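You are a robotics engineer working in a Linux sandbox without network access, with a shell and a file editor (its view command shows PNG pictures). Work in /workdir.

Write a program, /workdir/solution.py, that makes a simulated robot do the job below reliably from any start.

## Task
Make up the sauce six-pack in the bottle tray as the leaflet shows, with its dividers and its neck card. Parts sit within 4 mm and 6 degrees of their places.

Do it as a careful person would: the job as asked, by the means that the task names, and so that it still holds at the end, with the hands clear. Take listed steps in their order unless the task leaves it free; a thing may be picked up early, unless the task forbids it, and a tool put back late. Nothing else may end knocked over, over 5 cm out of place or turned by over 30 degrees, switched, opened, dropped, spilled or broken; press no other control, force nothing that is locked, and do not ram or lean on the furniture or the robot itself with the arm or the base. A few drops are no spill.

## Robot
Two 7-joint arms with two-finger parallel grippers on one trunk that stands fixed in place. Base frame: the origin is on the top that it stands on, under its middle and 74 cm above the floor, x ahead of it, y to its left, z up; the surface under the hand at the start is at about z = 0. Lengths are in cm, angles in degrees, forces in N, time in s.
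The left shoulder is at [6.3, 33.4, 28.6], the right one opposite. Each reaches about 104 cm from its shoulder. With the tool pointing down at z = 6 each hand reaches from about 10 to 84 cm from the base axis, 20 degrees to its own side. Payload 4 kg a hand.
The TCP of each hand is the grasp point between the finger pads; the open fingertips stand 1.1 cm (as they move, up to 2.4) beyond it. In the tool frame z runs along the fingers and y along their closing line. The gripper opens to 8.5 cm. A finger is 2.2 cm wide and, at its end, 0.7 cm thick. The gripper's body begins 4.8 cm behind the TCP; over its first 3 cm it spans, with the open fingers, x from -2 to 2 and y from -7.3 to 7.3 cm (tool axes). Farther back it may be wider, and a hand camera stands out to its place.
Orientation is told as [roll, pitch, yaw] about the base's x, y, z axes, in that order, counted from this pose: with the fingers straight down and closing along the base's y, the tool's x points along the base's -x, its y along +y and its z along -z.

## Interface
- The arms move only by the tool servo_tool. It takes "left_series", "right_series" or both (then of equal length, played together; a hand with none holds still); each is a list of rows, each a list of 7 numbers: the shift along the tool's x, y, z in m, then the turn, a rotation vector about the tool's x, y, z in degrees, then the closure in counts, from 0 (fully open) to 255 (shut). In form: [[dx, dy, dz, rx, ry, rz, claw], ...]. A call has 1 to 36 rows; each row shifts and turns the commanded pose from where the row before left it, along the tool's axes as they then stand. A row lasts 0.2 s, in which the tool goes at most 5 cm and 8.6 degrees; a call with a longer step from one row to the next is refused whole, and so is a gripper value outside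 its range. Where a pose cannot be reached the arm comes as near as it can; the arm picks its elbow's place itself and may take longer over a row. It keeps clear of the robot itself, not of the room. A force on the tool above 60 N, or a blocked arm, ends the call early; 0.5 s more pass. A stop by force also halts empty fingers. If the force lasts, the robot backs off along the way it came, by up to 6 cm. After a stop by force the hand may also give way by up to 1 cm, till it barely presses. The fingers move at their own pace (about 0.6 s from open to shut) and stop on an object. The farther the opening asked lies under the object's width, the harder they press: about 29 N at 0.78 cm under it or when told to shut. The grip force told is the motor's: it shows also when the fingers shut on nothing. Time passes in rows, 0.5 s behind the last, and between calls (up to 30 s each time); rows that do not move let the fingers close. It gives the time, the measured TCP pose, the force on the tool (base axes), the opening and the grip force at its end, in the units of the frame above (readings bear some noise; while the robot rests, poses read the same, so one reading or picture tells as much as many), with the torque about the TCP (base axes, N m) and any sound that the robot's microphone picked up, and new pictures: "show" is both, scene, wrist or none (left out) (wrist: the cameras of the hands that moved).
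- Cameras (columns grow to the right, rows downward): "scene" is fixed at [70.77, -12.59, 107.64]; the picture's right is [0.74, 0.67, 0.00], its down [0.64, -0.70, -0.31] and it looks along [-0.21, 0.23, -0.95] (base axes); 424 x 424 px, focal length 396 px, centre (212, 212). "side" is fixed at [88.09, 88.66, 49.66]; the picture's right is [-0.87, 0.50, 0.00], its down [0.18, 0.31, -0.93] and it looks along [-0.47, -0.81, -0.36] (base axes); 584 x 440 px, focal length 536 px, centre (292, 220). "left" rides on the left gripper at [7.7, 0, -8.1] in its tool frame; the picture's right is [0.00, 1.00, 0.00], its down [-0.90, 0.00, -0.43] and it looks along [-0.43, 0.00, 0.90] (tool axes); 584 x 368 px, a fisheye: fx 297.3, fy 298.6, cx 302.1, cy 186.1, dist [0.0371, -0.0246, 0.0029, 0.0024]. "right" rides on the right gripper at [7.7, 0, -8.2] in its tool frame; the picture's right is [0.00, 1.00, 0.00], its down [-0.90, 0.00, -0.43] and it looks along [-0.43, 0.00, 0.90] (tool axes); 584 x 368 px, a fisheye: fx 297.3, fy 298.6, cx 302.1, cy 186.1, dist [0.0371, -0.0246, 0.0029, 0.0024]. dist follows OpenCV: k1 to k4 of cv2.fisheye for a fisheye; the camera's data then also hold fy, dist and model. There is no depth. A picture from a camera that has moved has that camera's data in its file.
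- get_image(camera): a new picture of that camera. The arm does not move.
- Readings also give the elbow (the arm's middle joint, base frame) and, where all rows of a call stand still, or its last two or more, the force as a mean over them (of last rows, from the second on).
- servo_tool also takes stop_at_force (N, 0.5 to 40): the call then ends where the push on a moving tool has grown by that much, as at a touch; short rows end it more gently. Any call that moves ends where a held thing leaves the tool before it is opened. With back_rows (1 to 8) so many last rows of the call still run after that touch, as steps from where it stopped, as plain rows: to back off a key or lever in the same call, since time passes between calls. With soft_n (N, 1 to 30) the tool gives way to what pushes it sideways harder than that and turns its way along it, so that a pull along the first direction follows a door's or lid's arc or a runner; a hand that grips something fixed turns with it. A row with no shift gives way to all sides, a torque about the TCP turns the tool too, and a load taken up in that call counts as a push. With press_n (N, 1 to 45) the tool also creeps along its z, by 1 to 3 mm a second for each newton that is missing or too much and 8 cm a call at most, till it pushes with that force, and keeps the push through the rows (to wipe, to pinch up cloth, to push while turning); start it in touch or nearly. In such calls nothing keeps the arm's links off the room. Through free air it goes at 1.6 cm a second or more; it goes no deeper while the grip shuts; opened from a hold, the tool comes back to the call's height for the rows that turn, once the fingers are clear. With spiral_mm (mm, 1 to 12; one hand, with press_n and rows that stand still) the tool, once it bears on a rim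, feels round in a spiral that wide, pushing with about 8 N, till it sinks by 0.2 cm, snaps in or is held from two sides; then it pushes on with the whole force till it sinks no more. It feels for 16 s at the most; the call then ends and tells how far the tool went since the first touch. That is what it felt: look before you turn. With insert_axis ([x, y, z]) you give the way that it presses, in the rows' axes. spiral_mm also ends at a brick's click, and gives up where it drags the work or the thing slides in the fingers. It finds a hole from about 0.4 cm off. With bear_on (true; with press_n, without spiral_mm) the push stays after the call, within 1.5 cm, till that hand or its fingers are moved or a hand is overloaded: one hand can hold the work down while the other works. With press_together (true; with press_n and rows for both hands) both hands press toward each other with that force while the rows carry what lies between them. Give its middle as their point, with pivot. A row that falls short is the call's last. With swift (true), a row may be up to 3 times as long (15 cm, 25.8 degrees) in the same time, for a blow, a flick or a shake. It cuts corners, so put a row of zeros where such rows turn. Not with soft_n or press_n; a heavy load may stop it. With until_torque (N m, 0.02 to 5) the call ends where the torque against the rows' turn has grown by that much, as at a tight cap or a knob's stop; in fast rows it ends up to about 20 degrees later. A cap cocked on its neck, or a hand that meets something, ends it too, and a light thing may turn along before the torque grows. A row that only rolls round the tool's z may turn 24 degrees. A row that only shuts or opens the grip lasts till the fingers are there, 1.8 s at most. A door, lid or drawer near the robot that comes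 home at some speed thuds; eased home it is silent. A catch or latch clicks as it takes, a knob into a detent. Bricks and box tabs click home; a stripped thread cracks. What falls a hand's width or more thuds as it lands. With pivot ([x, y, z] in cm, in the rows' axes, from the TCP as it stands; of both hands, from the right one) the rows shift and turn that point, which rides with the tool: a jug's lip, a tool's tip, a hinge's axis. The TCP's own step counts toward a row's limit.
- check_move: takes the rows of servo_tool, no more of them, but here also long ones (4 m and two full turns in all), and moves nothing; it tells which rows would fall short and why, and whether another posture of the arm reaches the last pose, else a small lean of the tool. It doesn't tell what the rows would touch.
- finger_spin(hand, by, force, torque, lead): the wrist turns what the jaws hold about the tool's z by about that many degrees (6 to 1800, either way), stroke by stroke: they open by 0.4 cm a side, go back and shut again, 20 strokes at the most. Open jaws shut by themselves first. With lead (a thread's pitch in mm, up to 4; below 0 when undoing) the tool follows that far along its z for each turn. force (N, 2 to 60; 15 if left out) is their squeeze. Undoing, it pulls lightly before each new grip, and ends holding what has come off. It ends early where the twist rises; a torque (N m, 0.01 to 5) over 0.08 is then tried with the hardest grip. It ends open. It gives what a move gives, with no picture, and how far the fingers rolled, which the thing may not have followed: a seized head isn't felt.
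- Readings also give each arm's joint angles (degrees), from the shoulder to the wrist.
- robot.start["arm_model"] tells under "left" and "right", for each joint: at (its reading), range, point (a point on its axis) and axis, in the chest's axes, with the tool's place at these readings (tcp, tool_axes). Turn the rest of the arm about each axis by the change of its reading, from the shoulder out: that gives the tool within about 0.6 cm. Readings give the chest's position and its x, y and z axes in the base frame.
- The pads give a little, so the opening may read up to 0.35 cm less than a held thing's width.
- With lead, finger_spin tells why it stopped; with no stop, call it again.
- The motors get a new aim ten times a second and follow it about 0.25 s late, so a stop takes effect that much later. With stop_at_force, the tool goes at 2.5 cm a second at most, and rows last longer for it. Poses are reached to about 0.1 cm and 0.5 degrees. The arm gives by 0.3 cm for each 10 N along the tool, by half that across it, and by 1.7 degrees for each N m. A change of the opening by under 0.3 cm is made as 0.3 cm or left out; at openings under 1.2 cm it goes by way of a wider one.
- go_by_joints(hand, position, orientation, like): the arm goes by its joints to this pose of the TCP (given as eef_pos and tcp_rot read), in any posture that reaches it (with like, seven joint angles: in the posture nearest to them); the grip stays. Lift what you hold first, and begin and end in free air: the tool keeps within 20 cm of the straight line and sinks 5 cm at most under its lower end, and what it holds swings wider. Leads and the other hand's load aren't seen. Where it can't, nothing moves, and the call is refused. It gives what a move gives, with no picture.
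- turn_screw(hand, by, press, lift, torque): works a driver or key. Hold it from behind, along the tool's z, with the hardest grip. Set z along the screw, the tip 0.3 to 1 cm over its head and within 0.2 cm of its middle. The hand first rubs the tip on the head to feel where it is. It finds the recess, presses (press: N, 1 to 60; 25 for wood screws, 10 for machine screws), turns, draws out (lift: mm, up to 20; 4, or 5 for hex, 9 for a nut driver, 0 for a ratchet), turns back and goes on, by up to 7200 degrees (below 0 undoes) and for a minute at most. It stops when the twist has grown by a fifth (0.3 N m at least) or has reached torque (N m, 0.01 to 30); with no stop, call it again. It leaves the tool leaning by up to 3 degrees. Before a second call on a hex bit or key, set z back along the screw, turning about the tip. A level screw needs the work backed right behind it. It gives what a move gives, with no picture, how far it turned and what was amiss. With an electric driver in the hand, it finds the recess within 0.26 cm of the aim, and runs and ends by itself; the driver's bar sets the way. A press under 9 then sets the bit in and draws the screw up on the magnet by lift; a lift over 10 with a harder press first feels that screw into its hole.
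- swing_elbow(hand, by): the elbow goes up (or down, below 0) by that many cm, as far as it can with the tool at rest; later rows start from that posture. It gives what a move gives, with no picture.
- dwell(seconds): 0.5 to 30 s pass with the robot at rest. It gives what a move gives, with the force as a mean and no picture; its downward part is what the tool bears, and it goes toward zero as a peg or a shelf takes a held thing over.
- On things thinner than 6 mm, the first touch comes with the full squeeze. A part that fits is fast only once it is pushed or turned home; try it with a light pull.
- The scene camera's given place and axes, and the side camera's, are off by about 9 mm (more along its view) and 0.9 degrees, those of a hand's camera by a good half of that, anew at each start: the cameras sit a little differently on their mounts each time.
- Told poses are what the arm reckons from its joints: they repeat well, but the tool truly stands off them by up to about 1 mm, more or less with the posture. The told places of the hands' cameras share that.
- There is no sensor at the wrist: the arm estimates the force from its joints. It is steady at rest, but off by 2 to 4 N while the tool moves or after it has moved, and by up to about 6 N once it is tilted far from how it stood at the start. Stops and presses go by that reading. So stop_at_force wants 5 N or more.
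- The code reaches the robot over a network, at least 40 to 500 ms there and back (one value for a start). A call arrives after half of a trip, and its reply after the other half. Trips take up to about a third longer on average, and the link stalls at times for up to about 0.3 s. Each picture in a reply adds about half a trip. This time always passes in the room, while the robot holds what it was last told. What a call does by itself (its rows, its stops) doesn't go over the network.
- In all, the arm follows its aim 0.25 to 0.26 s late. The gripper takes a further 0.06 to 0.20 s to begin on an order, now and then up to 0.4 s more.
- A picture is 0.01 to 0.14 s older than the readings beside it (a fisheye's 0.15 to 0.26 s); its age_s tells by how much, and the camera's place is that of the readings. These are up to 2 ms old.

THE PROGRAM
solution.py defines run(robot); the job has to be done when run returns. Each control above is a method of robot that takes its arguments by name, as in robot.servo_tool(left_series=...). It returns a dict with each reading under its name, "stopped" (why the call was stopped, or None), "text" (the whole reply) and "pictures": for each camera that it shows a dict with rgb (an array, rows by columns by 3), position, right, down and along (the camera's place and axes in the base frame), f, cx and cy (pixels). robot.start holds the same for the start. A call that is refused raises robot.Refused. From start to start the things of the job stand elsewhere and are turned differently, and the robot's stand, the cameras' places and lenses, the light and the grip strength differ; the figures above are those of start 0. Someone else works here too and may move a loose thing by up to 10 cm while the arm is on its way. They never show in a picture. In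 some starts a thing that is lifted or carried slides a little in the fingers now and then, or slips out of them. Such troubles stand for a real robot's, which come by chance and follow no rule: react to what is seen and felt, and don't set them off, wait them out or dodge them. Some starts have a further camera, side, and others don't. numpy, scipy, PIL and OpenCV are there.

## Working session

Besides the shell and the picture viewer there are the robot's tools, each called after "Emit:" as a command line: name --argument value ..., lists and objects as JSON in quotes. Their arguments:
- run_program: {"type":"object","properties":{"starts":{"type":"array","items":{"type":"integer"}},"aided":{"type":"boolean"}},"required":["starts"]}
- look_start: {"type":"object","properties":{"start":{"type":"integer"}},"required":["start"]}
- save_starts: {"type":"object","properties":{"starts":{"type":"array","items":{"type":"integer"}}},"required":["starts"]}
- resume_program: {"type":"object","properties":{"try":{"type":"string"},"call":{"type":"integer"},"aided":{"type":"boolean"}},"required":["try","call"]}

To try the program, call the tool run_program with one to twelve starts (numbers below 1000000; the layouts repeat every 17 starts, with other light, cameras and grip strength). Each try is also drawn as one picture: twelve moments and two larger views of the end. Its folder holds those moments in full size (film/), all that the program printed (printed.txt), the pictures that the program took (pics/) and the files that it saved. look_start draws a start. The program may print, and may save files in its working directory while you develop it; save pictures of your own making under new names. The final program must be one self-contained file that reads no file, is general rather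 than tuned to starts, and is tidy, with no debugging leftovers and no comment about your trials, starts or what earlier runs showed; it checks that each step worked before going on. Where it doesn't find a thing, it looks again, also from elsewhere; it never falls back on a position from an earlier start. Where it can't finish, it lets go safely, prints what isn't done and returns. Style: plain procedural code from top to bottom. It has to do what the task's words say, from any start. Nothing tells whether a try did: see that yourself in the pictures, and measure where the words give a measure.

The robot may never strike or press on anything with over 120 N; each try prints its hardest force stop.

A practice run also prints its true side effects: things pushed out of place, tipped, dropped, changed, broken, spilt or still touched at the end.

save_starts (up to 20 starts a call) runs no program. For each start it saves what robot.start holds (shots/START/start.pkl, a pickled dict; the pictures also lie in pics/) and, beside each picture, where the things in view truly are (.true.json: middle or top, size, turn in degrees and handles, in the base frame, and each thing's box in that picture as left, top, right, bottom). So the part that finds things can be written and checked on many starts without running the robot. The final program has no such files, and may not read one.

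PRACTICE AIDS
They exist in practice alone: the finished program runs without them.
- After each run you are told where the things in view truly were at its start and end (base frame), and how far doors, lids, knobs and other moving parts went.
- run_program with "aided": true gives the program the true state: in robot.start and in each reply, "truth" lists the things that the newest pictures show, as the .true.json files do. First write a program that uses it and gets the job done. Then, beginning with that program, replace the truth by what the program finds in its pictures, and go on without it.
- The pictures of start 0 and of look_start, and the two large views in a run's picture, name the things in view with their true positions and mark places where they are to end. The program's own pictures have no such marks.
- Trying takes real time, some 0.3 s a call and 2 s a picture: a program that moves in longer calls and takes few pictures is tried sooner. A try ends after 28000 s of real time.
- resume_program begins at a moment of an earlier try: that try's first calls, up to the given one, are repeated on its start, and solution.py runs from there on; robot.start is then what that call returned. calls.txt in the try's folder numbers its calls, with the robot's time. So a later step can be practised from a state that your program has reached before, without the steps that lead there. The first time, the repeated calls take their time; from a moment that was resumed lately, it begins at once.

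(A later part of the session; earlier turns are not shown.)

```bash
cd /workdir && cat src/50_job.py; cat dev/hook.py dev/inject.py dev/ed.py dev/lib.py
```

```text
# ---------------------------------------------------------------- taking and placing

# Where to try next when a part meets a rim: shifts along and across the pads.
FEELS = [(0, 0), (0.25, 0), (-0.25, 0), (0, 0.2), (0, -0.2), (0.5, 0), (-0.5, 0)]
# How far a part may have slid down in the fingers. A stop higher above its place than that is a rim.
SLIDE = {"long": 1.3, "short": 1.3, "card": 1.3, **dict.fromkeys(COLOURS, 2.6)}
IN_LINE = 0.15


def holds(job, plan):
    return abs(opening_of(job, plan["hand"]) - plan["grip"]["width"] + 0.05) < 0.2 + 0.08 * plan["grip"]["width"]


def check_hold(job, plan):
    if not holds(job, plan):
        raise Trouble(f"the {NAMES[plan['part']['kind']]} is not in the hand")


def approach(job, plan):
    """Go above a part and look at it. Returns whether all is where the plan has it."""
    part, hand = plan["part"], plan["hand"]
    before = part["pose"]
    make_way(job, hand)
    set_grip(job, hand, plan["grip"]["around"])
    go(job, hand, plan["take"]["q"], solids_except(job))
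    views = [look(job, hand)]
    if notice_moved(job, views + fixed_views(job)):
        return False
    just_found = part.pop("just found", False)
    if part["kind"] in DIVIDER_HALF or not stands(part) or not refit(job, part, views, (14, 7, 3, 2)):
        views += look_aside(job, hand)
        go(job, hand, plan["take"]["q"], solids_except(job))
        part["lost"] = not refit(job, part, views, (14, 7, 3, 2)) and not just_found
    corners = outline_points(part["kind"])
    return not part["lost"] and norm(carry(part["pose"], corners) - carry(before, corners)).max() < 0.7


def take(job, plan, lift=LIFT):
    """Close the hand on a part, get it from the other hand if that holds it, and lift it."""
    part, hand = plan["part"], plan["hand"]
    plan["from"] = part["pose"]
    goal = tool_at(part["pose"], plan["take"])
    if slide_to(job, hand, backed(goal, LIFT)) or slide_to(job, hand, goal, stop_at_force=12):
        part["lost"] = True
        slide_to(job, hand, backed(goal, LIFT))
        raise Trouble(f"the hand met something on its way to the {NAMES[part['kind']]}")
    set_grip(job, hand, 0)
    job["held"][hand] = plan
    check_hold(job, plan)
    giver = other_hand(hand)
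    if giver in job["held"]:
        set_grip(job, giver, job["held"].pop(giver)["grip"]["around"])
        slide_to(job, giver, job["aim"][giver] @ frame(z=-5))
        make_way(job, hand)
    stopped = slide_to(job, hand, backed(goal, lift), 2.0)
    check_hold(job, plan)
    if stopped:
        raise Trouble(f"the {NAMES[part['kind']]} does not come free")


def aim_at_tray(job, plan):
    """The tool pose that puts the held part in its place, after a last look from above it."""
    part, hand = plan["part"], plan["hand"]
    views = [look(job, hand)]
    tray, _, share = fitted(views, "tray", job["tray"]["pose"], doubt(0.1, 0.1, 0, 0, 0, 0.2), (4, 2))
    place = tray["pose"] @ inv(job["tray"]["pose"]) @ plan["place"] if share > 0.5 else plan["place"]
    grip = plan["grip"]["tool"]
    if part["kind"] == "card":
        tool, slid = tool_pose(job, hand), doubt(0.3, 0.1, 0.4, 0.5, 4, 0.5, about=grip)
        card, _, share = fitted(scenes(job, views, part), "card", tool @ inv(grip), slid, (14, 7, 3, 2))
        grip = inv(card["pose"]) @ tool if share > 0.5 else grip
    return place @ plan["put"]["turn"] @ grip


def lower(job, plan, goal, feels):
    """Bring the held part down to a tool pose. Where it meets a rim, lift it a little and try beside that.

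    Returns whether it got down.
    """
    hand = plan["hand"]
    height = LIFT
    for along, across in feels:
        side = goal[:3, 1]
        beside = frame(*(along * np.cross(side, (0, 0, 1)) + across * side)) @ goal
        slide_to(job, hand, backed(beside, height), 1.0)
        slide_to(job, hand, beside, stop_at_force=10)
        check_hold(job, plan)
        height = tool_pose(job, hand)[2, 3] - goal[2, 3]
        if height < SLIDE[plan["part"]["kind"]]:
            return True
        height += 0.8
        slide_to(job, hand, backed(beside, height))
    return False


def let_go(job, plan, pose):
    hand = plan["hand"]
    set_grip(job, hand, plan["grip"]["release"])
    del job["held"][hand]
    plan["part"]["pose"] = pose
    slide_to(job, hand, backed(job["aim"][hand], LIFT))


def sits_right(job, part, hand):
    """Whether the hand's camera shows a part that was just put into the tray."""
    views = look_aside(job, hand) if part["kind"] in DIVIDER_HALF else []
    support, against = evidence(scenes(job, views or [look(job, hand)], part), part)
    return support > 1 and against < 0.5 + 0.3 * support


def transfer(job, plan):
    """Take a part and bring it where the plan wants it: to the tray, to a free spot or to the other hand."""
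    part, hand, onward = plan["part"], plan["hand"], plan["onward"]
    take(job, plan)
    go(job, hand, plan["put"]["q"], solids_except(job, part), **burden(plan))
    check_hold(job, plan)
    if onward:
        part["pose"] = plan["place"]
        set_grip(job, onward["hand"], onward["grip"]["around"])
        go(job, onward["hand"], onward["take"]["q"], solids_except(job))
        check_hold(job, plan)
        transfer(job, onward)
        return
    final = any(sits_at({**part, "pose": plan["place"]}, *step) for step in places(job))
    goal = aim_at_tray(job, plan) if final else tool_at(plan["place"], plan["put"])
    if not lower(job, plan, goal, FEELS if final else FEELS[:1]):
        slide_to(job, hand, backed(goal, LIFT))
        raise Trouble(f"the {NAMES[part['kind']]} does not go down into its place")
    let_go(job, plan, plan["place"])
    part["lost"] = final and not sits_right(job, part, hand)


def drag(job, plan):
    """Set the fingertips on a lying part and slide it over the table."""
    part, hand = plan["part"], plan["hand"]
    job["drags"] -= 1
    goal = tool_at(part["pose"], plan["take"])
    slide_to(job, hand, backed(goal, LIFT))
    slide_to(job, hand, backed(goal, -1), 1.0, stop_at_force=6)
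    slide_to(job, hand, frame(*plan["shift"]) @ job["aim"][hand], 0.4, press_n=8)
    slide_to(job, hand, backed(job["aim"][hand], LIFT))
    part["pose"], part["lost"] = frame(*plan["shift"]) @ part["pose"], True


def views_of_pack(job, count):
    return look_round(job, job["busy"], centre_of(job["tray"]) + (0, 0, 7), (24, 30, 36), count, solids_except(job))


def stray_bottle(job):
    """The bottle that stands farthest out of line with the others, its place and how far it is off."""
    seated = [(thing, place) for kind, place in places(job) for thing in job["things"]
              if kind in COLOURS and sits_at(thing, kind, place)]
    seen = [{**thing, "pose": place} for thing, place in seated]
    fit(scenes(job, views_of_pack(job, 3)), seen, [doubt(0.2, 0.2, 0, 0, 0, 0)] * len(seen), (6, 3, 2, 2))
    offsets = np.array([thing["pose"][:3, 3] - place[:3, 3] for thing, (_, place) in zip(seen, seated)])
    offsets -= offsets.mean(0)
    worst = np.argmax(norm(offsets))
    return *seated[worst], offsets[worst]


def even_out(job):
    """Shift the most stray bottle, as the neck card only sinks fully on bottles in line. Returns whether they were."""
    bottle, place, offset = stray_bottle(job)
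    ways = sum(ways_to_take(job, bottle).values(), []) if norm(offset) > IN_LINE else []
    if not ways:
        return True
    way = min(ways, key=lambda way: way["cost"] + (way["hand"] != job["busy"])
              + 25 * abs(tool_at(bottle["pose"], way)[:3, 1] @ offset))
    plan = {"part": bottle, "hand": way["hand"], "grip": way["grip"], "take": way, "place": place}
    if approach(job, plan):
        take(job, plan, 0.4)
        goal = frame(*-offset) @ tool_at(bottle["pose"], way)
        slide_to(job, plan["hand"], backed(goal, 0.4))
        slide_to(job, plan["hand"], goal)
        let_go(job, plan, place)
    return False


def put_back(job, plan):
    """Set a held part down where it came from, or on a free spot if it came from the other hand."""
    part, hand = plan["part"], plan["hand"]
    way, pose = plan["take"], plan["from"]
    if pose[2, 3] > BOTTLE_HEIGHT - 1:
        ways = [(way, spot) for spot in free_spots(job, part)[:4]
                for way in options(job, hand, part, spot, [plan["grip"]], "release")]
        way, pose = min(ways, key=lambda entry: entry[0]["cost"], default=(way, pose))
    make_way(job, hand)
    go(job, hand, way["q"], solids_except(job, part), burden(plan)["load"])
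    lower(job, plan, tool_at(pose, way), FEELS)
    let_go(job, plan, pose)


def rise_clear(job, hand):
    """Raise an empty hand until it is above everything near it."""
    room = surroundings(job, hand, opening_of(job, hand), solids_except(job))
    q, goal = joints(job, hand)[None], job["aim"][hand]
    for _ in range(15):
        higher, reached = track(room["arm"], q, raised(goal, 2)[None])
        if clearance(room, q)[0] > 2 or not reached[0] or joint_room(room["arm"], higher).min() < 0.03:
            break
        q, goal = higher, raised(goal, 2)
    slide_to(job, hand, goal)


def free_hands(job):
    """After trouble: open the hands that have lost their part, and put back what is still held."""
    job["reading"] = job["robot"].dwell(seconds=0.5)
    for hand, plan in sorted(job["held"].items(), key=lambda entry: holds(job, entry[1])):
        if holds(job, plan):
            put_back(job, plan)
        else:
            plan["part"]["pose"] = tool_pose(job, hand) @ inv(plan["grip"]["tool"])
            del job["held"][hand]
            set_grip(job, hand, plan["grip"]["around"])
            slide_to(job, hand, backed(job["aim"][hand], 4))
        plan["part"]["lost"] = True


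def pack_is_whole(job):
    """Look the finished pack over. Parts that are not in their places are marked as lost."""
    views = views_of_pack(job, 2)
    for thing in job["things"]:
        if thing["kind"] in (*COLOURS, "card") and is_gone(job, thing, views):
            thing["lost"] = True
    return not open_steps(job)


def work_on(job):
    """Do the next thing that needs doing. Returns whether the pack is finished."""
    lost = [thing for thing in job["things"] if thing["lost"]]
    if job["held"]:
        free_hands(job)
    elif lost:
        for hand in HANDS:
            rise_clear(job, hand)
        find_again(job, lost[0])
    elif job["evenings"] and [kind for kind, _ in open_steps(job)] == ["card"]:
        job["evenings"] -= 1
        if even_out(job):
            job["evenings"] = 0
    elif open_steps(job):
        plan = plan_step(job, *open_steps(job)[0])
        if approach(job, plan):
            (transfer if plan["put"] else drag)(job, plan)
    else:
        return pack_is_whole(job)
    return False


def make_up(job):
    """Work until the pack is finished, or until the same step has gone wrong too often."""
    troubles = []
    for _ in range(150):
        try:
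            if work_on(job):
                return
        except Trouble as trouble:
            print(f"Trouble: {trouble}.")
            troubles.append((len(open_steps(job)), str(trouble)))
            if troubles.count(troubles[-1]) > (8 if job["held"] else 2):
                break


def withdraw(job):
    """Leave both hands empty and out of the way."""
    for hand in HANDS:
        if hand in job["held"]:
            slide_to(job, hand, raised(job["aim"][hand], -job["aim"][hand][2, 3]), stop_at_force=8)
            let_go(job, job["held"][hand], job["held"][hand]["from"])
        rise_clear(job, hand)
    try:
        for hand in HANDS:
            make_way(job, hand)
    except Trouble as trouble:
        print(f"Trouble: {trouble}.")


def run(robot):
    start = robot.start
    job = {"robot": robot, "reading": start, "arms": {hand: arm_model(start, hand) for hand in HANDS},
           "claw": dict.fromkeys(HANDS, 0), "mounts": {}, "things": [], "busy": None, "held": {},
           "evenings": 5, "drags": 6}
    job["fixed"] = fixed_solids(job["arms"])
    job["aim"] = {hand: tool_pose(job, hand) for hand in HANDS}
    try:
        survey(job)
    except Trouble as trouble:
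        print(f"Nothing is done: {trouble}.")
        return
    make_up(job)
    withdraw(job)
    left = [NAMES[kind] for kind, _ in open_steps(job)]
    print("Not in place: " + ", ".join(left) + "." if left else "The six-pack is made up.")


# ================================================================ development logging
import pickle, copy, traceback, sys as _sys
LOG=[]; _lf=open('log.pkl','wb'); _sf=open('states.pkl','wb'); _f=open('log.txt','w'); _print=print; _J={}; _TRUTH={}; _N=[0]
np.set_printoptions(precision=2,suppress=True,linewidth=200)
def log(*a): _print(f"[{_J['job']['reading']['t'] if 'job' in _J else 0:6.1f} c{_N[0]}]",*a,file=_f,flush=True)
def print(*a): _print(*a); log('PRINT',*a)
def _kind(name):
    for k in ('long','short','green','red','yellow','card','tray','leaflet'):
        if k in name: return k
_H={'card':3.2,'long':2.9,'short':2.9,'tray':2.6,'leaflet':0,'rack':0}
def _err(thing):
    c=centre_of(thing)
    ts=sorted(_TRUTH.get(thing['kind'],[]),key=lambda t:norm(np.array(t['centre'])-c))
    s=f"{thing['kind']}{' LOST' if thing['lost'] else ''} at {c.round(2)} yaw {yaw_of(thing['pose']):.1f} lean {lean_of(thing['pose']):.0f}"
    if ts:
        t=ts[0]; s+=f" err {(c-np.array(t['centre'])).round(2)} dyaw {((yaw_of(thing['pose'])-t['yaw']+90)%180-90) if thing['kind'] not in COLOURS else 0:.1f} tilt {t['tilt']}"
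    return s
class _Robot:
    def __init__(s,r): s.r=r; s.start=r.start; s.Refused=r.Refused; s.note(r.start)
    def note(s,x):
        if x.get('truth'):
            for k in set(_kind(t['name']) for t in x['truth']): _TRUTH[k]=[t for t in x['truth'] if _kind(t['name'])==k]
            _J['truth']=x['truth']
    def __getattr__(s,n):
        def call(**k):
            _N[0]+=1
            try: x=getattr(s.r,n)(**k)
            except s.r.Refused as e:
                log('REFUSED',n,e); raise
            s.note(x)
            if x.get('stopped'): log('  stopped',n,x['stopped'][:150])
            for l in x.get('text','').split('\n'):
                if l.lower().startswith('sound') : log('  ',l[:120])
            return x
        return call
def _state(job): return copy.deepcopy({k:v for k,v in job.items() if k not in('robot','tray_views','reading')})
_view_of=view_of
def view_of(job,camera,picture):
    _J['job']=job
    v=_view_of(job,camera,picture)
    LOG.append(0); pickle.dump([dict(cam=camera,pic=picture,r={k:x for k,x in job['reading'].items() if k not in('pictures','truth')},truth=_J.get('truth'),call=_N[0],
        tag='/'.join(f.name for f in traceback.extract_stack()[:-1] if f.name in _TRACED),mount=v['mount'].copy(),things=job['things'])],_lf); _lf.flush()
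    v['n']=len(LOG)-1
    return v
_TRACED=set()
def _trace(name,before=None,after=None):
    if name not in globals(): return
    f=globals()[name]; _TRACED.add(name)
    def g(*a,**k):
        if before: log(name,before(*a,**k))
        t=time.process_time()
        try: r=f(*a,**k)
        except Trouble as e:
            log(name,'TROUBLE',e); raise
        if after: log(name,'->',after(r,*a,**k),f'({time.process_time()-t:.1f}s)')
        return r
    globals()[name]=g
_STATES={}
def _keep(job):
    pickle.dump({_N[0]:(_state(job),[v['n'] for v in job.get('tray_views',[])])},_sf); _sf.flush(); return ''
def _plan(p):
    if not p: return None
    if not p['put']: return f"DRAG {p['hand']} {p['shift']} "+_err(p['part'])
    return (f"{p['hand']} cost {p['cost']:.1f} grip {p['grip']['width']},{p['grip']['around']} lean {180-lean_of(p['grip']['tool']):.0f} to {p['place'][:3,3]} lean {lean_of(p['place']):.0f} | "
        +_err(p['part'])+(' ONWARD '+_plan(p['onward']) if p['onward'] else ''))
_trace('survey',None,lambda r,job:(_err(job['tray']),job['mounts']))
_trace('find_things',None,lambda r,job,views:str(r)+''.join('\n      '+_err(t) for t in job['things']))
_trace('plan_step',lambda job,kind,*a:'======== '+kind+_keep(job),lambda p,*a:_plan(p))
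_trace('approach',None,lambda r,job,plan:(bool(r),_err(plan['part'])))
_trace('set_grip',None,lambda r,job,hand,o:(hand,o,r))
_trace('take',None,lambda r,job,plan,*a:opening_of(job,plan['hand']))
_trace('aim_at_tray',None,lambda r,job,plan:twist(inv(tool_at(plan['place'],plan['put']))@r))
_trace('lower',None,lambda r,job,plan,goal,*a:(r,twist(inv(goal)@tool_pose(job,plan['hand'])),job['reading'][plan['hand']+'_ft_force']))
_trace('sits_right',None,lambda r,job,part,hand:(bool(r),len(LOG)-1,_err(part)))
_trace('free_hands',lambda job,*a:_keep(job))
_trace('drag',None,lambda r,job,plan:_err(plan['part']))
_trace('put_back',lambda job,*a:'')
_trace('find_again',lambda job,thing:_keep(job)+_err(thing),lambda r,job,thing:_err(thing))
_trace('locate',None,lambda r,job,thing,views,*a:(bool(r),[v['n'] for v in views]))
def _trueoff(job):
    bs=[np.array(t['centre'])*(1,1,0) for k in COLOURS for t in _TRUTH.get(k,[])]
    if len(bs)!=6: return ''
    d=np.array([min([b-p[:3,3]*(1,1,0) for b in bs],key=norm) for k,p in places(job) if k in COLOURS]);return (d-d.mean(0))[:,:2].round(2).tolist()
_trace('stray_bottle',None,lambda r,job:(r[0]['kind'],r[1][:2,3],r[2][:2],round(float(norm(r[2])),2),'true',_trueoff(job)))
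_trace('pack_is_whole',None,lambda r,job:r)
_fitted=fitted
def fitted(views,kind,*a,**k):
    r=_fitted(views,kind,*a,**k)
    if len(views)<7: log('    fitted',[v.get('n') for v in views],_err(r[0]),r[1],round(r[2],2))
    return r
_is_gone=is_gone
def is_gone(job,thing,views):
    r=_is_gone(job,thing,views)
    if r: log('  GONE',[v.get('n') for v in views],_err(thing),evidence(scenes(job,views,thing),thing))
    return r
_sits=sits_right
_evidence=evidence
def sits_right(job,part,hand):
    global evidence
    def evidence(v,t):
        r=_evidence(v,t); log('    evidence',np.round(r,1)); return r
    try: return _sits(job,part,hand)
    finally: evidence=_evidence
_run=run
def run(robot):
    try: _run(_Robot(robot))
    except Exception:
        log(traceback.format_exc()); _print(traceback.format_exc()[-600:])
    finally:
        import resource
        if 'job' in _J: _print('t',_J['job']['reading']['t'],'calls',_N[0],'cpu',round(time.process_time()),'MB',resource.getrusage(resource.RUSAGE_SELF).ru_maxrss//1024)


# ================================================================ practice only: let go on the way
_P={'long':.7,'short':.6,'card':.7,'green':.3,'red':.3,'yellow':.35}
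_R={}
def _rng(job):
    if 'r' not in _R: _R['r']=np.random.default_rng(int(np.asarray(job['robot'].start['pictures']['scene']['rgb']).sum())+_N[0])
    return _R['r']
_transfer=transfer
def transfer(job,plan):
    rng=_rng(job);part,hand=plan['part'],plan['hand']
    if job['held'] or part.get('tested') or rng.random()>_P[part['kind']]:
        part['tested']=True
        return _transfer(job,plan)
    part['tested']=True
    take(job,plan)
    share=0 if rng.random()<.25 else rng.uniform(0,1.05)
    if share:
        held=burden(plan);room=surroundings(job,hand,opening_of(job,hand),solids_except(job,part),held['load'])
        way=[joints(job,hand)]+route(room,joints(job,hand),plan['put']['q'],held['keep'])
        x=min(share,.999)*(len(way)-1);i=int(x)
        follow(job,hand,way[1:i+1]+[way[i]+(x-i)*(way[i+1]-way[i])])
    log('INJECT',part['kind'],round(share,2),tool_pose(job,hand)[:3,3])
    set_grip(job,hand,plan['grip']['width']+.8);slide_to(job,hand,raised(job['aim'][hand],4));set_grip(job,hand,0)
    raise Trouble(f'INJECT {_N[0]}')
_plan_step=plan_step
def plan_step(job,kind,place):
    for part in loose_parts(job):
        if part['kind']==kind and not stands(part) and not part.get('dragged'):
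            part['dragged']=True
            p=plan_drag(job,part) if _rng(job).random()<.5 else None
            if p:
                job['drags']+=1;log('TEST',_plan(p));return p
    return _plan_step(job,kind,place)
def edit(p,*pairs):
    p='/workdir/'+p;s=open(p).read()
    for a,b in pairs:
        assert s.count(a)==1,(p,s.count(a),a)
        s=s.replace(a,b)
    open(p,'w').write(s)
def between(p,a,b,new):
    p='/workdir/'+p;s=open(p).read();i=s.index(a);j=s.index(b,i)
    open(p,'w').write(s[:i]+new+s[j:])
import sys,pickle,glob,time
sys.path.insert(0,'/workdir/dev')
from mont import mont
from PIL import Image
for f in sorted(glob.glob('/workdir/src/*.py')): exec(compile(open(f).read(),f,'exec'))
exec(open('/workdir/dev/truthjob.py').read())
def show(ims,cols,scale=1.0,name='tmp/m.png'): Image.fromarray(mont(ims,cols,scale)).save(name)
def draw(view,things,reach=4,S=2):
    im=cv2.resize(view['rgb'],None,fx=S,fy=S,interpolation=cv2.INTER_CUBIC)
    for t in things:
        m,_,_=sightings(view,t,reach);P=seen_points(view,t)
        for uv,e in zip(project(view,carry(t['pose'],P)),m):
            c=(255,0,255) if np.isnan(e) else (0,255,0) if abs(e)<1 else (255,128,0)
            cv2.circle(im,tuple(np.rint((uv+.5)*S-.5).astype(int).tolist()),1,c,-1)
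    return im
_st=pickle.load(open('/workdir/shots/0/start.pkl','rb'));ARMS={h:arm_model(_st,h) for h in HANDS}
def logview(l,M):
    balls=np.concatenate([arm_balls(ARMS[h],np.radians(l['r'][h+'_joint angles']))[:(-4 if h==l['cam'] else None)] for h in HANDS])
    return make_view(l['pic'],M[l['cam']],balls)
PAL=np.array([(0,0,0),(0,0,255),(140,80,20),(255,255,255),(0,200,0),(255,0,0),(255,255,0)],np.uint8)
np.set_printoptions(precision=2,suppress=True,linewidth=180)
def calibrated(L):
    first=[l['tag'] for l in L].index('grip')
    ls=L[:first]+[l for l in L[first:] if l['tag']=='tray']
    M={c:np.zeros(6) for c in('left','right','scene')}
    V=[logview(l,M) for l in ls]
    tray=[t for l in L for t in things_from(l['truth']) if t['kind']=='tray'][0];T0=tray['pose']
    fit(V,[tray],[ON_TABLE],(14,8,4,2,2),list(M.values()))
    return M,tray,T0
def toolof(l):
    return tool_pose({'reading':l['r']},l['cam'])
def load(run):
    return sum(stream(f'/workdir/runs/{run}/log.pkl'),[])
def stream(p):
    f=open(p,'rb')
    while True:
        try: yield pickle.load(f)
        except (EOFError,pickle.UnpicklingError): return
def V(l,mount=None): return make_view(l['pic'],l['mount'] if mount is None else mount,robot_balls({'arms':ARMS,'reading':l['r']},l['cam']))
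def img(l): return np.asarray(l['pic']['rgb'])

def seen_points(view,t):
    P,_=outline(view,t['kind'],t['pose']);local=carry(inv(camera_pose(view))@t['pose'],P)
    seen=(local[:,2]>1)&(norm(local)<sample(view['depth'],pixels(view,local))+.5)
    if t['kind'] in COLOURS: seen&=P[:,2]>BOTTLE_SHOULDER
    return P[seen]
def old(things): return [{'kind':t['kind'],'pose':t['pose'],'lost':t.get('lost',t.get('state')=='lost')} for t in things]
def job_at(L,n):
    l=L[n];job=new_job(None,{**_st,**l['r']});job['things']=old(l['things']);job['held']={};job['busy']=l['cam'] if l['cam'] in HANDS else 'left'
    job['edge']=table_edge_in([V(x) for x in L[:11]])
    for k in ('tray','rack'): job[k]=[t for t in job['things'] if t['kind']==k][0]
    return job
def err(thing,truth):
    c=centre_of(thing);ts=sorted([t for t in truth if kind_of(t['name'])==thing['kind']],key=lambda t:norm(c-t['centre']))
    return f"{thing['kind']} {c} lean {lean_of(thing['pose']):.0f}"+(f" err {c-ts[0]['centre']} tilt {ts[0]['tilt']}" if ts else '')
def state_at(run,call):
    S={k:v for d in stream(f'/workdir/runs/{run}/states.pkl') for k,v in d.items()};L=load(run)
    job=S[call][0];l=[l for l in L if l['call']<=call][-1]
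    job['reading']={**_st,**l['r']};job['robot']=None;job.setdefault('drags',6)
    return job,L
```

```bash
cd /workdir && cat src/30_vision.py
```

```text
# ---------------------------------------------------------------- pictures

DARK, TABLE, BROWN, PALE, GREEN, RED, YELLOW = range(7)
OWN_COLOURS = {"tray": (BROWN, RED), "rack": (BROWN,), "long": (PALE,), "short": (PALE,), "card": (PALE,),
               "leaflet": (PALE,), "green": (GREEN,), "red": (RED,), "yellow": (YELLOW,)}
OTHER_COLOURS = {"tray": (), "rack": (), "long": (BROWN,), "short": (BROWN,), "card": (BROWN,), "leaflet": (),
                 "green": (PALE,), "red": (PALE,), "yellow": (PALE, BROWN)}


def colour_labels(rgb):
    hue, saturation, value = cv2.split(cv2.cvtColor(cv2.GaussianBlur(rgb, (0, 0), 0.6), cv2.COLOR_RGB2HSV))
    hue = (hue + 60) % 360 - 60
    table = (hue > 175) & (hue < 260) & (saturation > 0.3) & (value > 0.1)
    return np.select(
        [table, (value < 0.08) | ((value < 0.26) & (saturation < 0.5)), saturation < 0.35,
         (hue < 17) | (hue > 260), hue > 68, (hue > 33) & (saturation > 0.76 - 0.012 * (hue - 35)), saturation > 0.46],
        [TABLE, DARK, PALE, RED, GREEN, YELLOW, BROWN], PALE).astype(np.uint8)


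def make_view(picture, mount, robot):
    """A picture with its colour labels. mount corrects its camera's told pose; robot are balls round the arms."""
    told = np.eye(4)
    told[:3, :3] = Rotation.from_matrix(np.array([picture[k] for k in ("right", "down", "along")]).T).as_matrix()
    told[:3, 3] = picture["position"]
    rgb = np.asarray(picture["rgb"], np.uint8)
    labels = colour_labels(rgb / np.float32(255))
    optics = {"focal": (picture["f"], picture.get("fy", picture["f"])), "centre": (picture["cx"], picture["cy"]),
              "fisheye": tuple(picture["dist"]) if picture.get("model") == "fisheye" else None}
    return {"told": told, "mount": mount, "robot": robot, "rgb": rgb, "labels": labels, "layers": {},
            "plain": labels == TABLE, "depth": np.broadcast_to(np.inf, labels.shape),
            "rays": rays_of(labels.shape, **optics), **optics}


def lens(fisheye, angle):
    """How far from the picture's centre, in focal lengths, a ray at an angle to its axis shows."""
    return np.tan(angle) if fisheye is None else angle * np.polyval([*fisheye[::-1], 1], angle ** 2)


@functools.lru_cache(4)
def rays_of(shape, focal, centre, fisheye):
    """The direction of each pixel, row by row, in the camera's frame."""
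    flat = (np.indices(shape)[::-1].reshape(2, -1).T - centre) / focal
    out = norm(flat)[:, None] + 1e-9
    angles = np.linspace(0, 1.5, 300)
    angle = np.interp(out, lens(fisheye, angles), angles)
    return np.c_[flat / out * np.sin(angle), np.cos(angle)].astype(np.float32)


def camera_pose(view):
    return view["told"] @ nudge(view["mount"])


def pixels(view, local):
    """Where points in the camera's frame show in its picture."""
    flat, depth = local[..., :2], local[..., 2:]
    out = norm(flat)[..., None] + 1e-9
    return view["centre"] + view["focal"] * flat / out * lens(view["fisheye"], np.minimum(np.arctan2(out, depth), 1.5))


def project(view, points):
    return pixels(view, carry(inv(camera_pose(view)), points))


def sample(image, spots):
    """The values of an image at spots, and zero outside it."""
    height, width = image.shape
    u, v = np.moveaxis(np.rint(np.clip(spots, -1, 1e4)).astype(int), -1, 0)
    inside = (u >= 0) & (u < width) & (v >= 0) & (v < height)
    return np.where(inside, image[v * inside, u * inside], image.dtype.type(0))


def grown(mask, size):
    return cv2.dilate(mask.astype(np.uint8), np.ones((size, size), np.uint8)) > 0


# ---------------------------------------------------------------- what the known things explain

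def cast_rays(rays, eye, kind):
    """The rays from an eye, given in a thing's frame, that meet the thing, and how far they go."""
    origin, depth = eye[:3, 3], np.full(len(rays), np.inf, np.float32)
    for corners, faces in faces_of(kind):
        toward = ((corners.mean(0) - origin) @ eye[:3, :3]).astype(np.float32)
        near = np.flatnonzero(toward @ toward - (rays @ toward) ** 2 < norm(corners - corners.mean(0)).max() ** 2)
        for batch in np.array_split(near, len(near) // 10000 + 1):
            slope = rays[batch] @ (faces[:, :3] @ eye[:3, :3]).T + 1e-9
            reach = -(faces[:, :3] @ origin + faces[:, 3]) / slope
            enter, leave = np.where(slope < 0, reach, 0).max(1), np.where(slope > 0, reach, np.inf).min(1)
            if kind in HOLES:
                hits = origin + enter[:, None] * (rays[batch] @ eye[:3, :3].T)
                leave[norm(hits[:, None] - HOLE_CENTRES).min(1) < 1.55] = 0
            depth[batch] = np.minimum(depth[batch], np.where(enter < leave, enter, np.inf))
    met = np.flatnonzero(depth < np.inf)
    return met.astype(np.int32), depth[met].astype(np.float16)


def depth_of(view, thing):
    """The distance from the camera to a thing at each pixel, infinite beside it."""
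    eye = (inv(thing["pose"]) @ camera_pose(view)).astype(np.float32)
    key = thing["kind"], eye.tobytes()
    if key not in view["layers"]:
        view["layers"][key] = cast_rays(view["rays"], eye, thing["kind"])
    depth = np.full(view["labels"].shape, np.inf, np.float32)
    np.put(depth, *view["layers"][key])
    return depth


def in_scene(view, things, table_edge):
    """A view that knows the depth of some things, and which of its pixels are plainly theirs or the table's.

    Its clues are the labels of the explained and of the unexplained pixels, without fringes, robot and floor.
    """
    labels = view["labels"]
    table = labels == TABLE
    depth, shown = np.full(labels.shape, np.inf, np.float32), np.zeros_like(labels)
    for thing in things:
        layer = depth_of(view, thing)
        shown[layer < depth] = sum(1 << c for c in (OWN_COLOURS[thing["kind"]][0], *OTHER_COLOURS[thing["kind"]]))
        depth = np.minimum(depth, layer)
    telling = cv2.fillPoly(np.zeros_like(labels), [project(view, table_edge).astype(np.int32)], 1)
    for *centre, radius in view["robot"]:
        ring = centre + 0.8 * radius * np.array(list(itertools.product((-1, 0, 1), repeat=3)))
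        if carry(inv(camera_pose(view)), ring)[:, 2].min() > 0:
            cv2.fillConvexPoly(telling, cv2.convexHull(project(view, ring).astype(np.int32)), 0)
    plain = table.copy()
    for label in range(BROWN, YELLOW + 1):
        plain |= (labels == label) & grown(shown >> label & 1, 5)
    mute = (labels == DARK) | ((labels == PALE) & (telling == 0))
    plain &= ~mute
    strange = grown(~grown(plain | mute, 3), 3)
    clues = labels * (plain & ~grown(strange | mute, 4)), labels * strange
    return {**view, "depth": np.where(table, np.inf, depth), "plain": plain, "clues": clues}


def evidence(views, thing):
    """The areas of a thing, in square cm over all views, that show its colours and that show what is behind it."""
    kind = thing["kind"]
    harmless = (DARK, *OWN_COLOURS[kind], *(OTHER_COLOURS[kind] if kind in COLOURS else ()))
    support = against = 0.0
    for view in views:
        plain, strange = view["clues"]
        depth = depth_of(view, thing)
        front = depth < view["depth"]
        size = np.where(front, depth, 0) / view["focal"][0]
        inner = cv2.distanceTransform(front.astype(np.uint8), cv2.DIST_L2, 3) * size > 0.35
        support += np.sum(size[np.isin(strange, OWN_COLOURS[kind])] ** 2)
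        against += np.sum(size[inner & ~np.isin(plain, harmless)] ** 2)
    return float(support), float(against)


# ---------------------------------------------------------------- outlines

def outline(view, kind, T):
    """Points along a thing's silhouette and a step outward from each, both in the thing's frame."""
    eye = carry(inv(T), camera_pose(view)[:3, 3])
    pieces, holes = SHAPES[kind], HOLES.get(kind, [])
    sight = np.concatenate(pieces) - eye
    sight = (sight / norm(sight)[:, None]).mean(0)
    axes = np.linalg.svd(sight[None])[2][1:]

    def flatten(points):
        return (points - eye) @ axes.T / np.maximum((points - eye) @ sight, 1e-3)[:, None]

    hulls = [p[cv2.convexHull(1e3 * flatten(p).astype(np.float32), returnPoints=False)[:, 0]] for p in pieces + holes]
    sides = [np.roll(flatten(hull), -1, 0) - flatten(hull) for hull in hulls]
    normals = [side[:, ::-1] * (1, -1) / (norm(side)[:, None] + 1e-12) for side in sides]
    spacing = 1.5 if kind in DIVIDER_HALF else 3.0
    points, outward = [], []
    for i, hull in enumerate(hulls):
        along = np.roll(hull, -1, 0) - hull
        ends = np.r_[0, np.cumsum(norm(np.cross(along, hull - eye)) / norm(hull - eye) ** 2 * view["focal"][0])]
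        marks = np.arange(spacing / 2, ends[-1], spacing)
        edge = np.searchsorted(ends, marks) - 1
        p = hull[edge] + along[edge] * ((marks - ends[edge]) / np.diff(ends)[edge])[:, None]
        across = np.cross(along[edge], p - eye)
        across *= (np.sign(np.sum(across * (normals[i][edge] @ axes), 1)) / (norm(across) + 1e-12))[:, None]
        free = np.ones(len(p), bool)
        for k in range(i >= len(pieces), len(pieces)):
            if k != i:
                free &= ((flatten(p)[:, None] - flatten(hulls[k])) * normals[k]).sum(2).max(1) > 0.004
        points.append(p[free])
        outward.append(across[free] * (1 if i < len(pieces) else -1))
    return np.concatenate(points), np.concatenate(outward)


EDGE_BLOOM = 0.2


def find_edges(view, kind, spots, normals, reach):
    """How far along its normal each spot is from the nearest edge of such a thing, in pixels.

    It is infinite where the background shows that the edge is missing, and NaN where the picture doesn't tell.
    """
    steps = np.arange(-reach - 4, reach + 3)
    lines = spots[:, None] + normals[:, None] * steps[:, None]
    labels = sample(view["labels"], lines)
    own = np.isin(labels, OWN_COLOURS[kind])
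    beyond = sample(view["plain"], lines) & ~own
    missing = beyond[:, reach + 2].copy()
    if kind in COLOURS:
        own |= (labels == PALE) & np.roll(labels == TABLE, -3, 1)
        beyond |= (labels == PALE) & ~own
    if kind in DIVIDER_HALF:
        own |= (labels == BROWN) & ~beyond
    own, beyond = (sliding_window_view(a, 7, 1) for a in (own, beyond))
    edge = (own[..., :4].sum(2) > (kind == "card") * 3) & np.all(beyond[..., 3:] == (False, False, True, True), 2)
    offsets = steps[4:-2][np.argmin(np.where(edge, np.abs(steps[4:-2]), 1e3), 1)] + 0.0
    for _ in range(2):
        grid = spots[:, None] + normals[:, None] * (offsets[:, None] + np.linspace(-2, 2, 9))[..., None]
        profile = cv2.remap(view["rgb"], grid.astype(np.float32), None, cv2.INTER_LINEAR) / 255
        inner, outer = profile[:, 0], profile[:, -1]
        other = outer - inner * (np.sum(outer * inner, 1) / (np.sum(inner * inner, 1) + 1e-6))[:, None]
        share = np.sum(profile * other[:, None], 2) / (np.sum(other * other, 1) + 1e-6)[:, None]
        offsets = offsets + 2.25 - 0.5 * np.clip(share, 0, 1).sum(1)
    return np.where(edge.any(1), offsets - EDGE_BLOOM, np.where(missing, np.inf, np.nan))


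def sightings(view, thing, reach):
    """Compare a thing's silhouette with a picture.

    Returns the misses in pixels, and how they change with a nudge of the thing and of the camera.
    """
    points, outward = outline(view, thing["kind"], thing["pose"])
    into = inv(camera_pose(view)) @ thing["pose"]
    local, outward_local = carry(into, points), outward @ into[:3, :3].T
    spots = pixels(view, local)
    seen = (local[:, 2] > 1) & (norm(local) < sample(view["depth"], spots) + 0.5)
    if thing["kind"] in COLOURS:
        seen &= points[:, 2] > BOTTLE_SHOULDER  # The glass below mirrors what is around it.
    if not seen.any():
        return np.zeros(0), np.zeros((0, 6)), np.zeros((0, 6))
    points, local, spots, outward_local = points[seen], local[seen], spots[seen], outward_local[seen]
    tangent = pixels(view, local + 1e-3 * np.cross(outward_local, local) / norm(local)[:, None]) - spots
    normals = tangent[:, ::-1] * (1, -1) / (norm(tangent)[:, None] + 1e-12)
    gain = np.sum((pixels(view, local + 1e-3 * outward_local) - spots) * normals, 1) / 1e-3
    misses = find_edges(view, thing["kind"], spots, normals * np.sign(gain)[:, None], reach)
    pull = outward_local * np.abs(gain)[:, None]
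    own_pull = pull @ into[:3, :3]
    return (misses, np.c_[own_pull, np.radians(np.cross(points, own_pull))],
            -np.c_[pull, np.radians(np.cross(local, pull))])


def doubt(*spreads, about=np.eye(4)):
    """The ways in which a pose may be off: shifts and turns of the frame about, as nudges of the thing."""
    return np.array([twist(about @ nudge(1e-3 * row) @ inv(about)) * 1e3 for row in np.diag(spreads)]).T


MOUNT_DOUBT = np.array([0.5, 0.5, 1.0, 0.6, 0.6, 0.6])
POSTURE_DOUBT = doubt(0.04, 0.04, 0.04, 0.05, 0.05, 0.05)


def fit(views, things, doubts, reaches=(8, 4, 2), mounts=()):
    """Nudge things, and the given camera mounts, until the silhouettes lie on the pictures' edges."""
    state = np.concatenate([np.zeros(6 * len(things)), *[m / MOUNT_DOUBT for m in mounts], np.zeros(6 * len(views))])
    blocks = np.arange(len(state)).reshape(-1, 6)
    poses = [thing["pose"] for thing in things]
    for reach in reaches:
        rows, misses = [], []
        for (v, view), (t, thing) in itertools.product(enumerate(views), enumerate(things)):
            miss, by_thing, by_camera = sightings(view, thing, reach)
            row = np.zeros((len(miss), len(state)))
            row[:, blocks[t]], row[:, blocks[v - len(views)]] = by_thing @ doubts[t], by_camera @ POSTURE_DOUBT
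            for m, mount in enumerate(mounts):
                if mount is view["mount"]:
                    row[:, blocks[len(things) + m]] = by_camera * MOUNT_DOUBT
            rows.append(row[np.isfinite(miss)])
            misses.append(miss[np.isfinite(miss)])
        rows, misses = np.concatenate(rows), np.concatenate(misses)
        state[6 * (len(things) + len(mounts)):] = 0
        left = misses
        for scale in np.array([2, 1, 0.6, 0.4, 0.4]) * reach:
            weighted = rows.T / (1 + (left / scale) ** 2) ** 2 / (0.5 + 0.2 * reach) ** 2
            step = np.linalg.solve(weighted @ rows + np.eye(len(state)), weighted @ misses - state)
            left = misses - rows @ step
        state += step
        for t, thing in enumerate(things):
            thing["pose"] = poses[t] @ nudge(doubts[t] @ state[blocks[t]])
        for m, mount in enumerate(mounts):
            mount[:] = state[blocks[len(things) + m]] * MOUNT_DOUBT


def agreement(views, thing):
    """How many points of a thing's outline lie on edges, and their share of those that can be judged."""
    misses = np.concatenate([sightings(view, thing, 8)[0] for view in views])
    count = np.sum(np.abs(misses) < 1.8)
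    return count, count / (np.sum(~np.isnan(misses)) + 3)


# ---------------------------------------------------------------- searching

CELL = 0.7
ROOM = ((-25, -75, 0), (100, 90, 28))


@functools.lru_cache(None)
def probes(kind):
    """Points in a thing and points in the air beside its edges, from its middle."""
    corners = np.concatenate(SHAPES[kind])
    points = np.random.default_rng(0).uniform(corners.min(0) - 3, corners.max(0) + 3, (30000, 3))
    faces = [np.unique(ConvexHull(piece).equations.round(4), axis=0) for piece in SHAPES[kind]]
    outside = np.array([np.sort(points @ f[:, :3].T + f[:, 3], 1)[:, -2:] for f in faces])
    gap = outside[..., 1].min(0)
    body = gap < 0
    halo = points[(gap > 1.4) & np.any((outside[..., 1] < 2.4) & (outside[..., 0] > -0.4), 0)][:80]
    if kind in HOLES:
        body &= norm(points[:, None] - HOLE_CENTRES).min(1) > 1.8
        halo = np.r_[halo, np.repeat(HOLE_CENTRES, 8, 0)]
    return points[body][:80] - middle_of(kind), halo - middle_of(kind)


def tally(views, low, high):
    """For the cells of a box: in how many pictures each colour shows there, explained and unexplained."""
    marks = [np.arange(a, b, CELL, dtype=np.float32) for a, b in zip(low, high)]
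    cells = np.stack(np.meshgrid(*marks, indexing="ij", copy=False), -1)
    counts = np.zeros((2, YELLOW + 1, *cells.shape[:3]), np.uint8)
    for view, row in itertools.product(views, range(len(cells))):
        local = carry(inv(camera_pose(view)), cells[row])
        spots = pixels(view, local)
        in_sight = norm(local) < sample(view["depth"], spots) + CELL
        for count, labels in zip(counts, view["clues"]):
            labels = sample(labels, spots) * in_sight
            for label in range(TABLE, YELLOW + 1):
                count[label, row] += labels == label
    return {"cells": cells, "plain": counts[0], "strange": counts[1]}


def hopes(space, kind):
    """For each cell: how much it looks filled by a thing of a kind, and how much it looks empty."""
    own = OWN_COLOURS[kind]
    through = space["plain"].sum(0, np.float32) - sum(space["plain"][label] for label in own)
    seen = through + sum(space["strange"]) + 0.5
    filled = (sum(space["strange"][label] for label in own) - 2 * through) / seen
    return filled, np.minimum((2.5 * through + 0.25) / seen, 1)


def mean_over(space, values, middles, attitudes, points):
    """The mean of the cells' values under the points of a thing, for rows of its middles and attitudes."""
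    spots = middles[:, None] + points @ np.swapaxes(attitudes, -1, -2) - space["cells"][0, 0, 0]
    i, j, k = np.moveaxis(np.clip(np.rint(spots / CELL).astype(int), 0, np.array(values.shape) - 1), -1, 0)
    above = spots[..., 2] > -0.7
    return np.sum(values[i, j, k] * above, 1) / np.maximum(above.sum(1), 1)


def distinct(kind, found, count):
    """The best of some (score, middle, attitude), no two at one spot, as scores and poses."""
    best = []
    for score, middle, attitude in sorted(found, key=lambda entry: -entry[0]):
        if len(best) < count and all(norm(middle - carry(pose, middle_of(kind))) > 4 for _, pose in best):
            pose = frame(*(middle - attitude @ middle_of(kind)))
            pose[:3, :3] = attitude
            best.append((float(score), pose))
    return best


def search(space, kind, rests, count, allowed=True):
    """Where a thing best explains the colours seen, in one of some resting poses shifted over the table."""
    filled, empty = hopes(space, kind)
    body, halo = probes(kind)
    found = []
    for rest in rests:
        attitude, height = rest[:3, :3], carry(rest, middle_of(kind))[2]
        pivot = attitude @ body[np.argmin(norm(body))]
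        layer = int((height + pivot[2]) / CELL + 0.5)
        middles = space["cells"][:, :, layer][(filled[:, :, layer] > 0.1) & allowed] - pivot
        middles[:, 2] = height
        middles = middles[np.argsort(-mean_over(space, filled, middles, attitude, body[:12]))[:1500]]
        scores = mean_over(space, filled, middles, attitude, body) * mean_over(space, empty, middles, attitude, halo)
        found += [(scores[i], middles[i], attitude) for i in np.argsort(-scores)[:200 * (count - 1) + 1]]
    return distinct(kind, found, count)


def search_freely(space, kind, seed):
    """The same for any pose: a swarm of guesses closes in on the best one."""
    filled, empty = hopes(space, kind)
    body, halo = probes(kind)
    random = np.random.default_rng(seed)
    likely = space["cells"][uniform_filter(filled, 3) > 0.3]
    if not len(likely):
        return []
    middles, attitudes = random.choice(likely, 8000), Rotation.random(8000, seed).as_matrix()
    for spread in np.geomspace(1.5, 0.12, 14):
        sunk = np.minimum((middles[:, 2:] + attitudes[:, 2] @ body.T).min(1), 0)
        scores = sunk + mean_over(space, filled, middles, attitudes, body)
        scores = np.maximum(scores, 0) * mean_over(space, empty, middles, attitudes, halo)
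        best = np.argsort(-scores)[:60]
        found = [(scores[best[0]], middles[best[0]], attitudes[best[0]])]
        steps = random.normal(0, spread, (1200, 6)) * (np.arange(1200) % 20 > 0)[:, None]
        middles = np.repeat(middles[best], 20, 0) + steps[:, :3]
        attitudes = Rotation.from_rotvec(0.2 * steps[:, 3:]).as_matrix() @ np.repeat(attitudes[best], 20, 0)
    return distinct(kind, found, 1)


def table_edge_in(views):
    """Points round the edge of the table."""
    spots = np.stack(np.meshgrid(*[np.arange(a, b, CELL) for a, b in zip(ROOM[0], (*ROOM[1][:2], CELL))]), -1)[:, :, 0]
    labels = np.array([sample(view["labels"], project(view, spots)) for view in views])
    bare = grown(~grown((labels == TABLE).sum(0) <= 0.4 * (labels != DARK).sum(0), 9), 9)
    if not bare.any():
        raise Trouble("the table is not to be seen")
    corners = cv2.convexHull(spots[bare][:, :2].astype(np.float32))[:, 0]
    edge = np.concatenate([np.linspace(a, b, int(norm(b - a) / 3) + 1, endpoint=False)
                           for a, b in zip(corners, np.roll(corners, -1, 0))])
    return np.c_[edge, np.zeros(len(edge))]


def inside_edge(table_edge, points):
    """How far points are inside the table's edge."""
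    faces = ConvexHull(table_edge[:, :2]).equations
    return -(points[..., :2] @ faces[:, :2].T + faces[:, 2]).max(-1)
```

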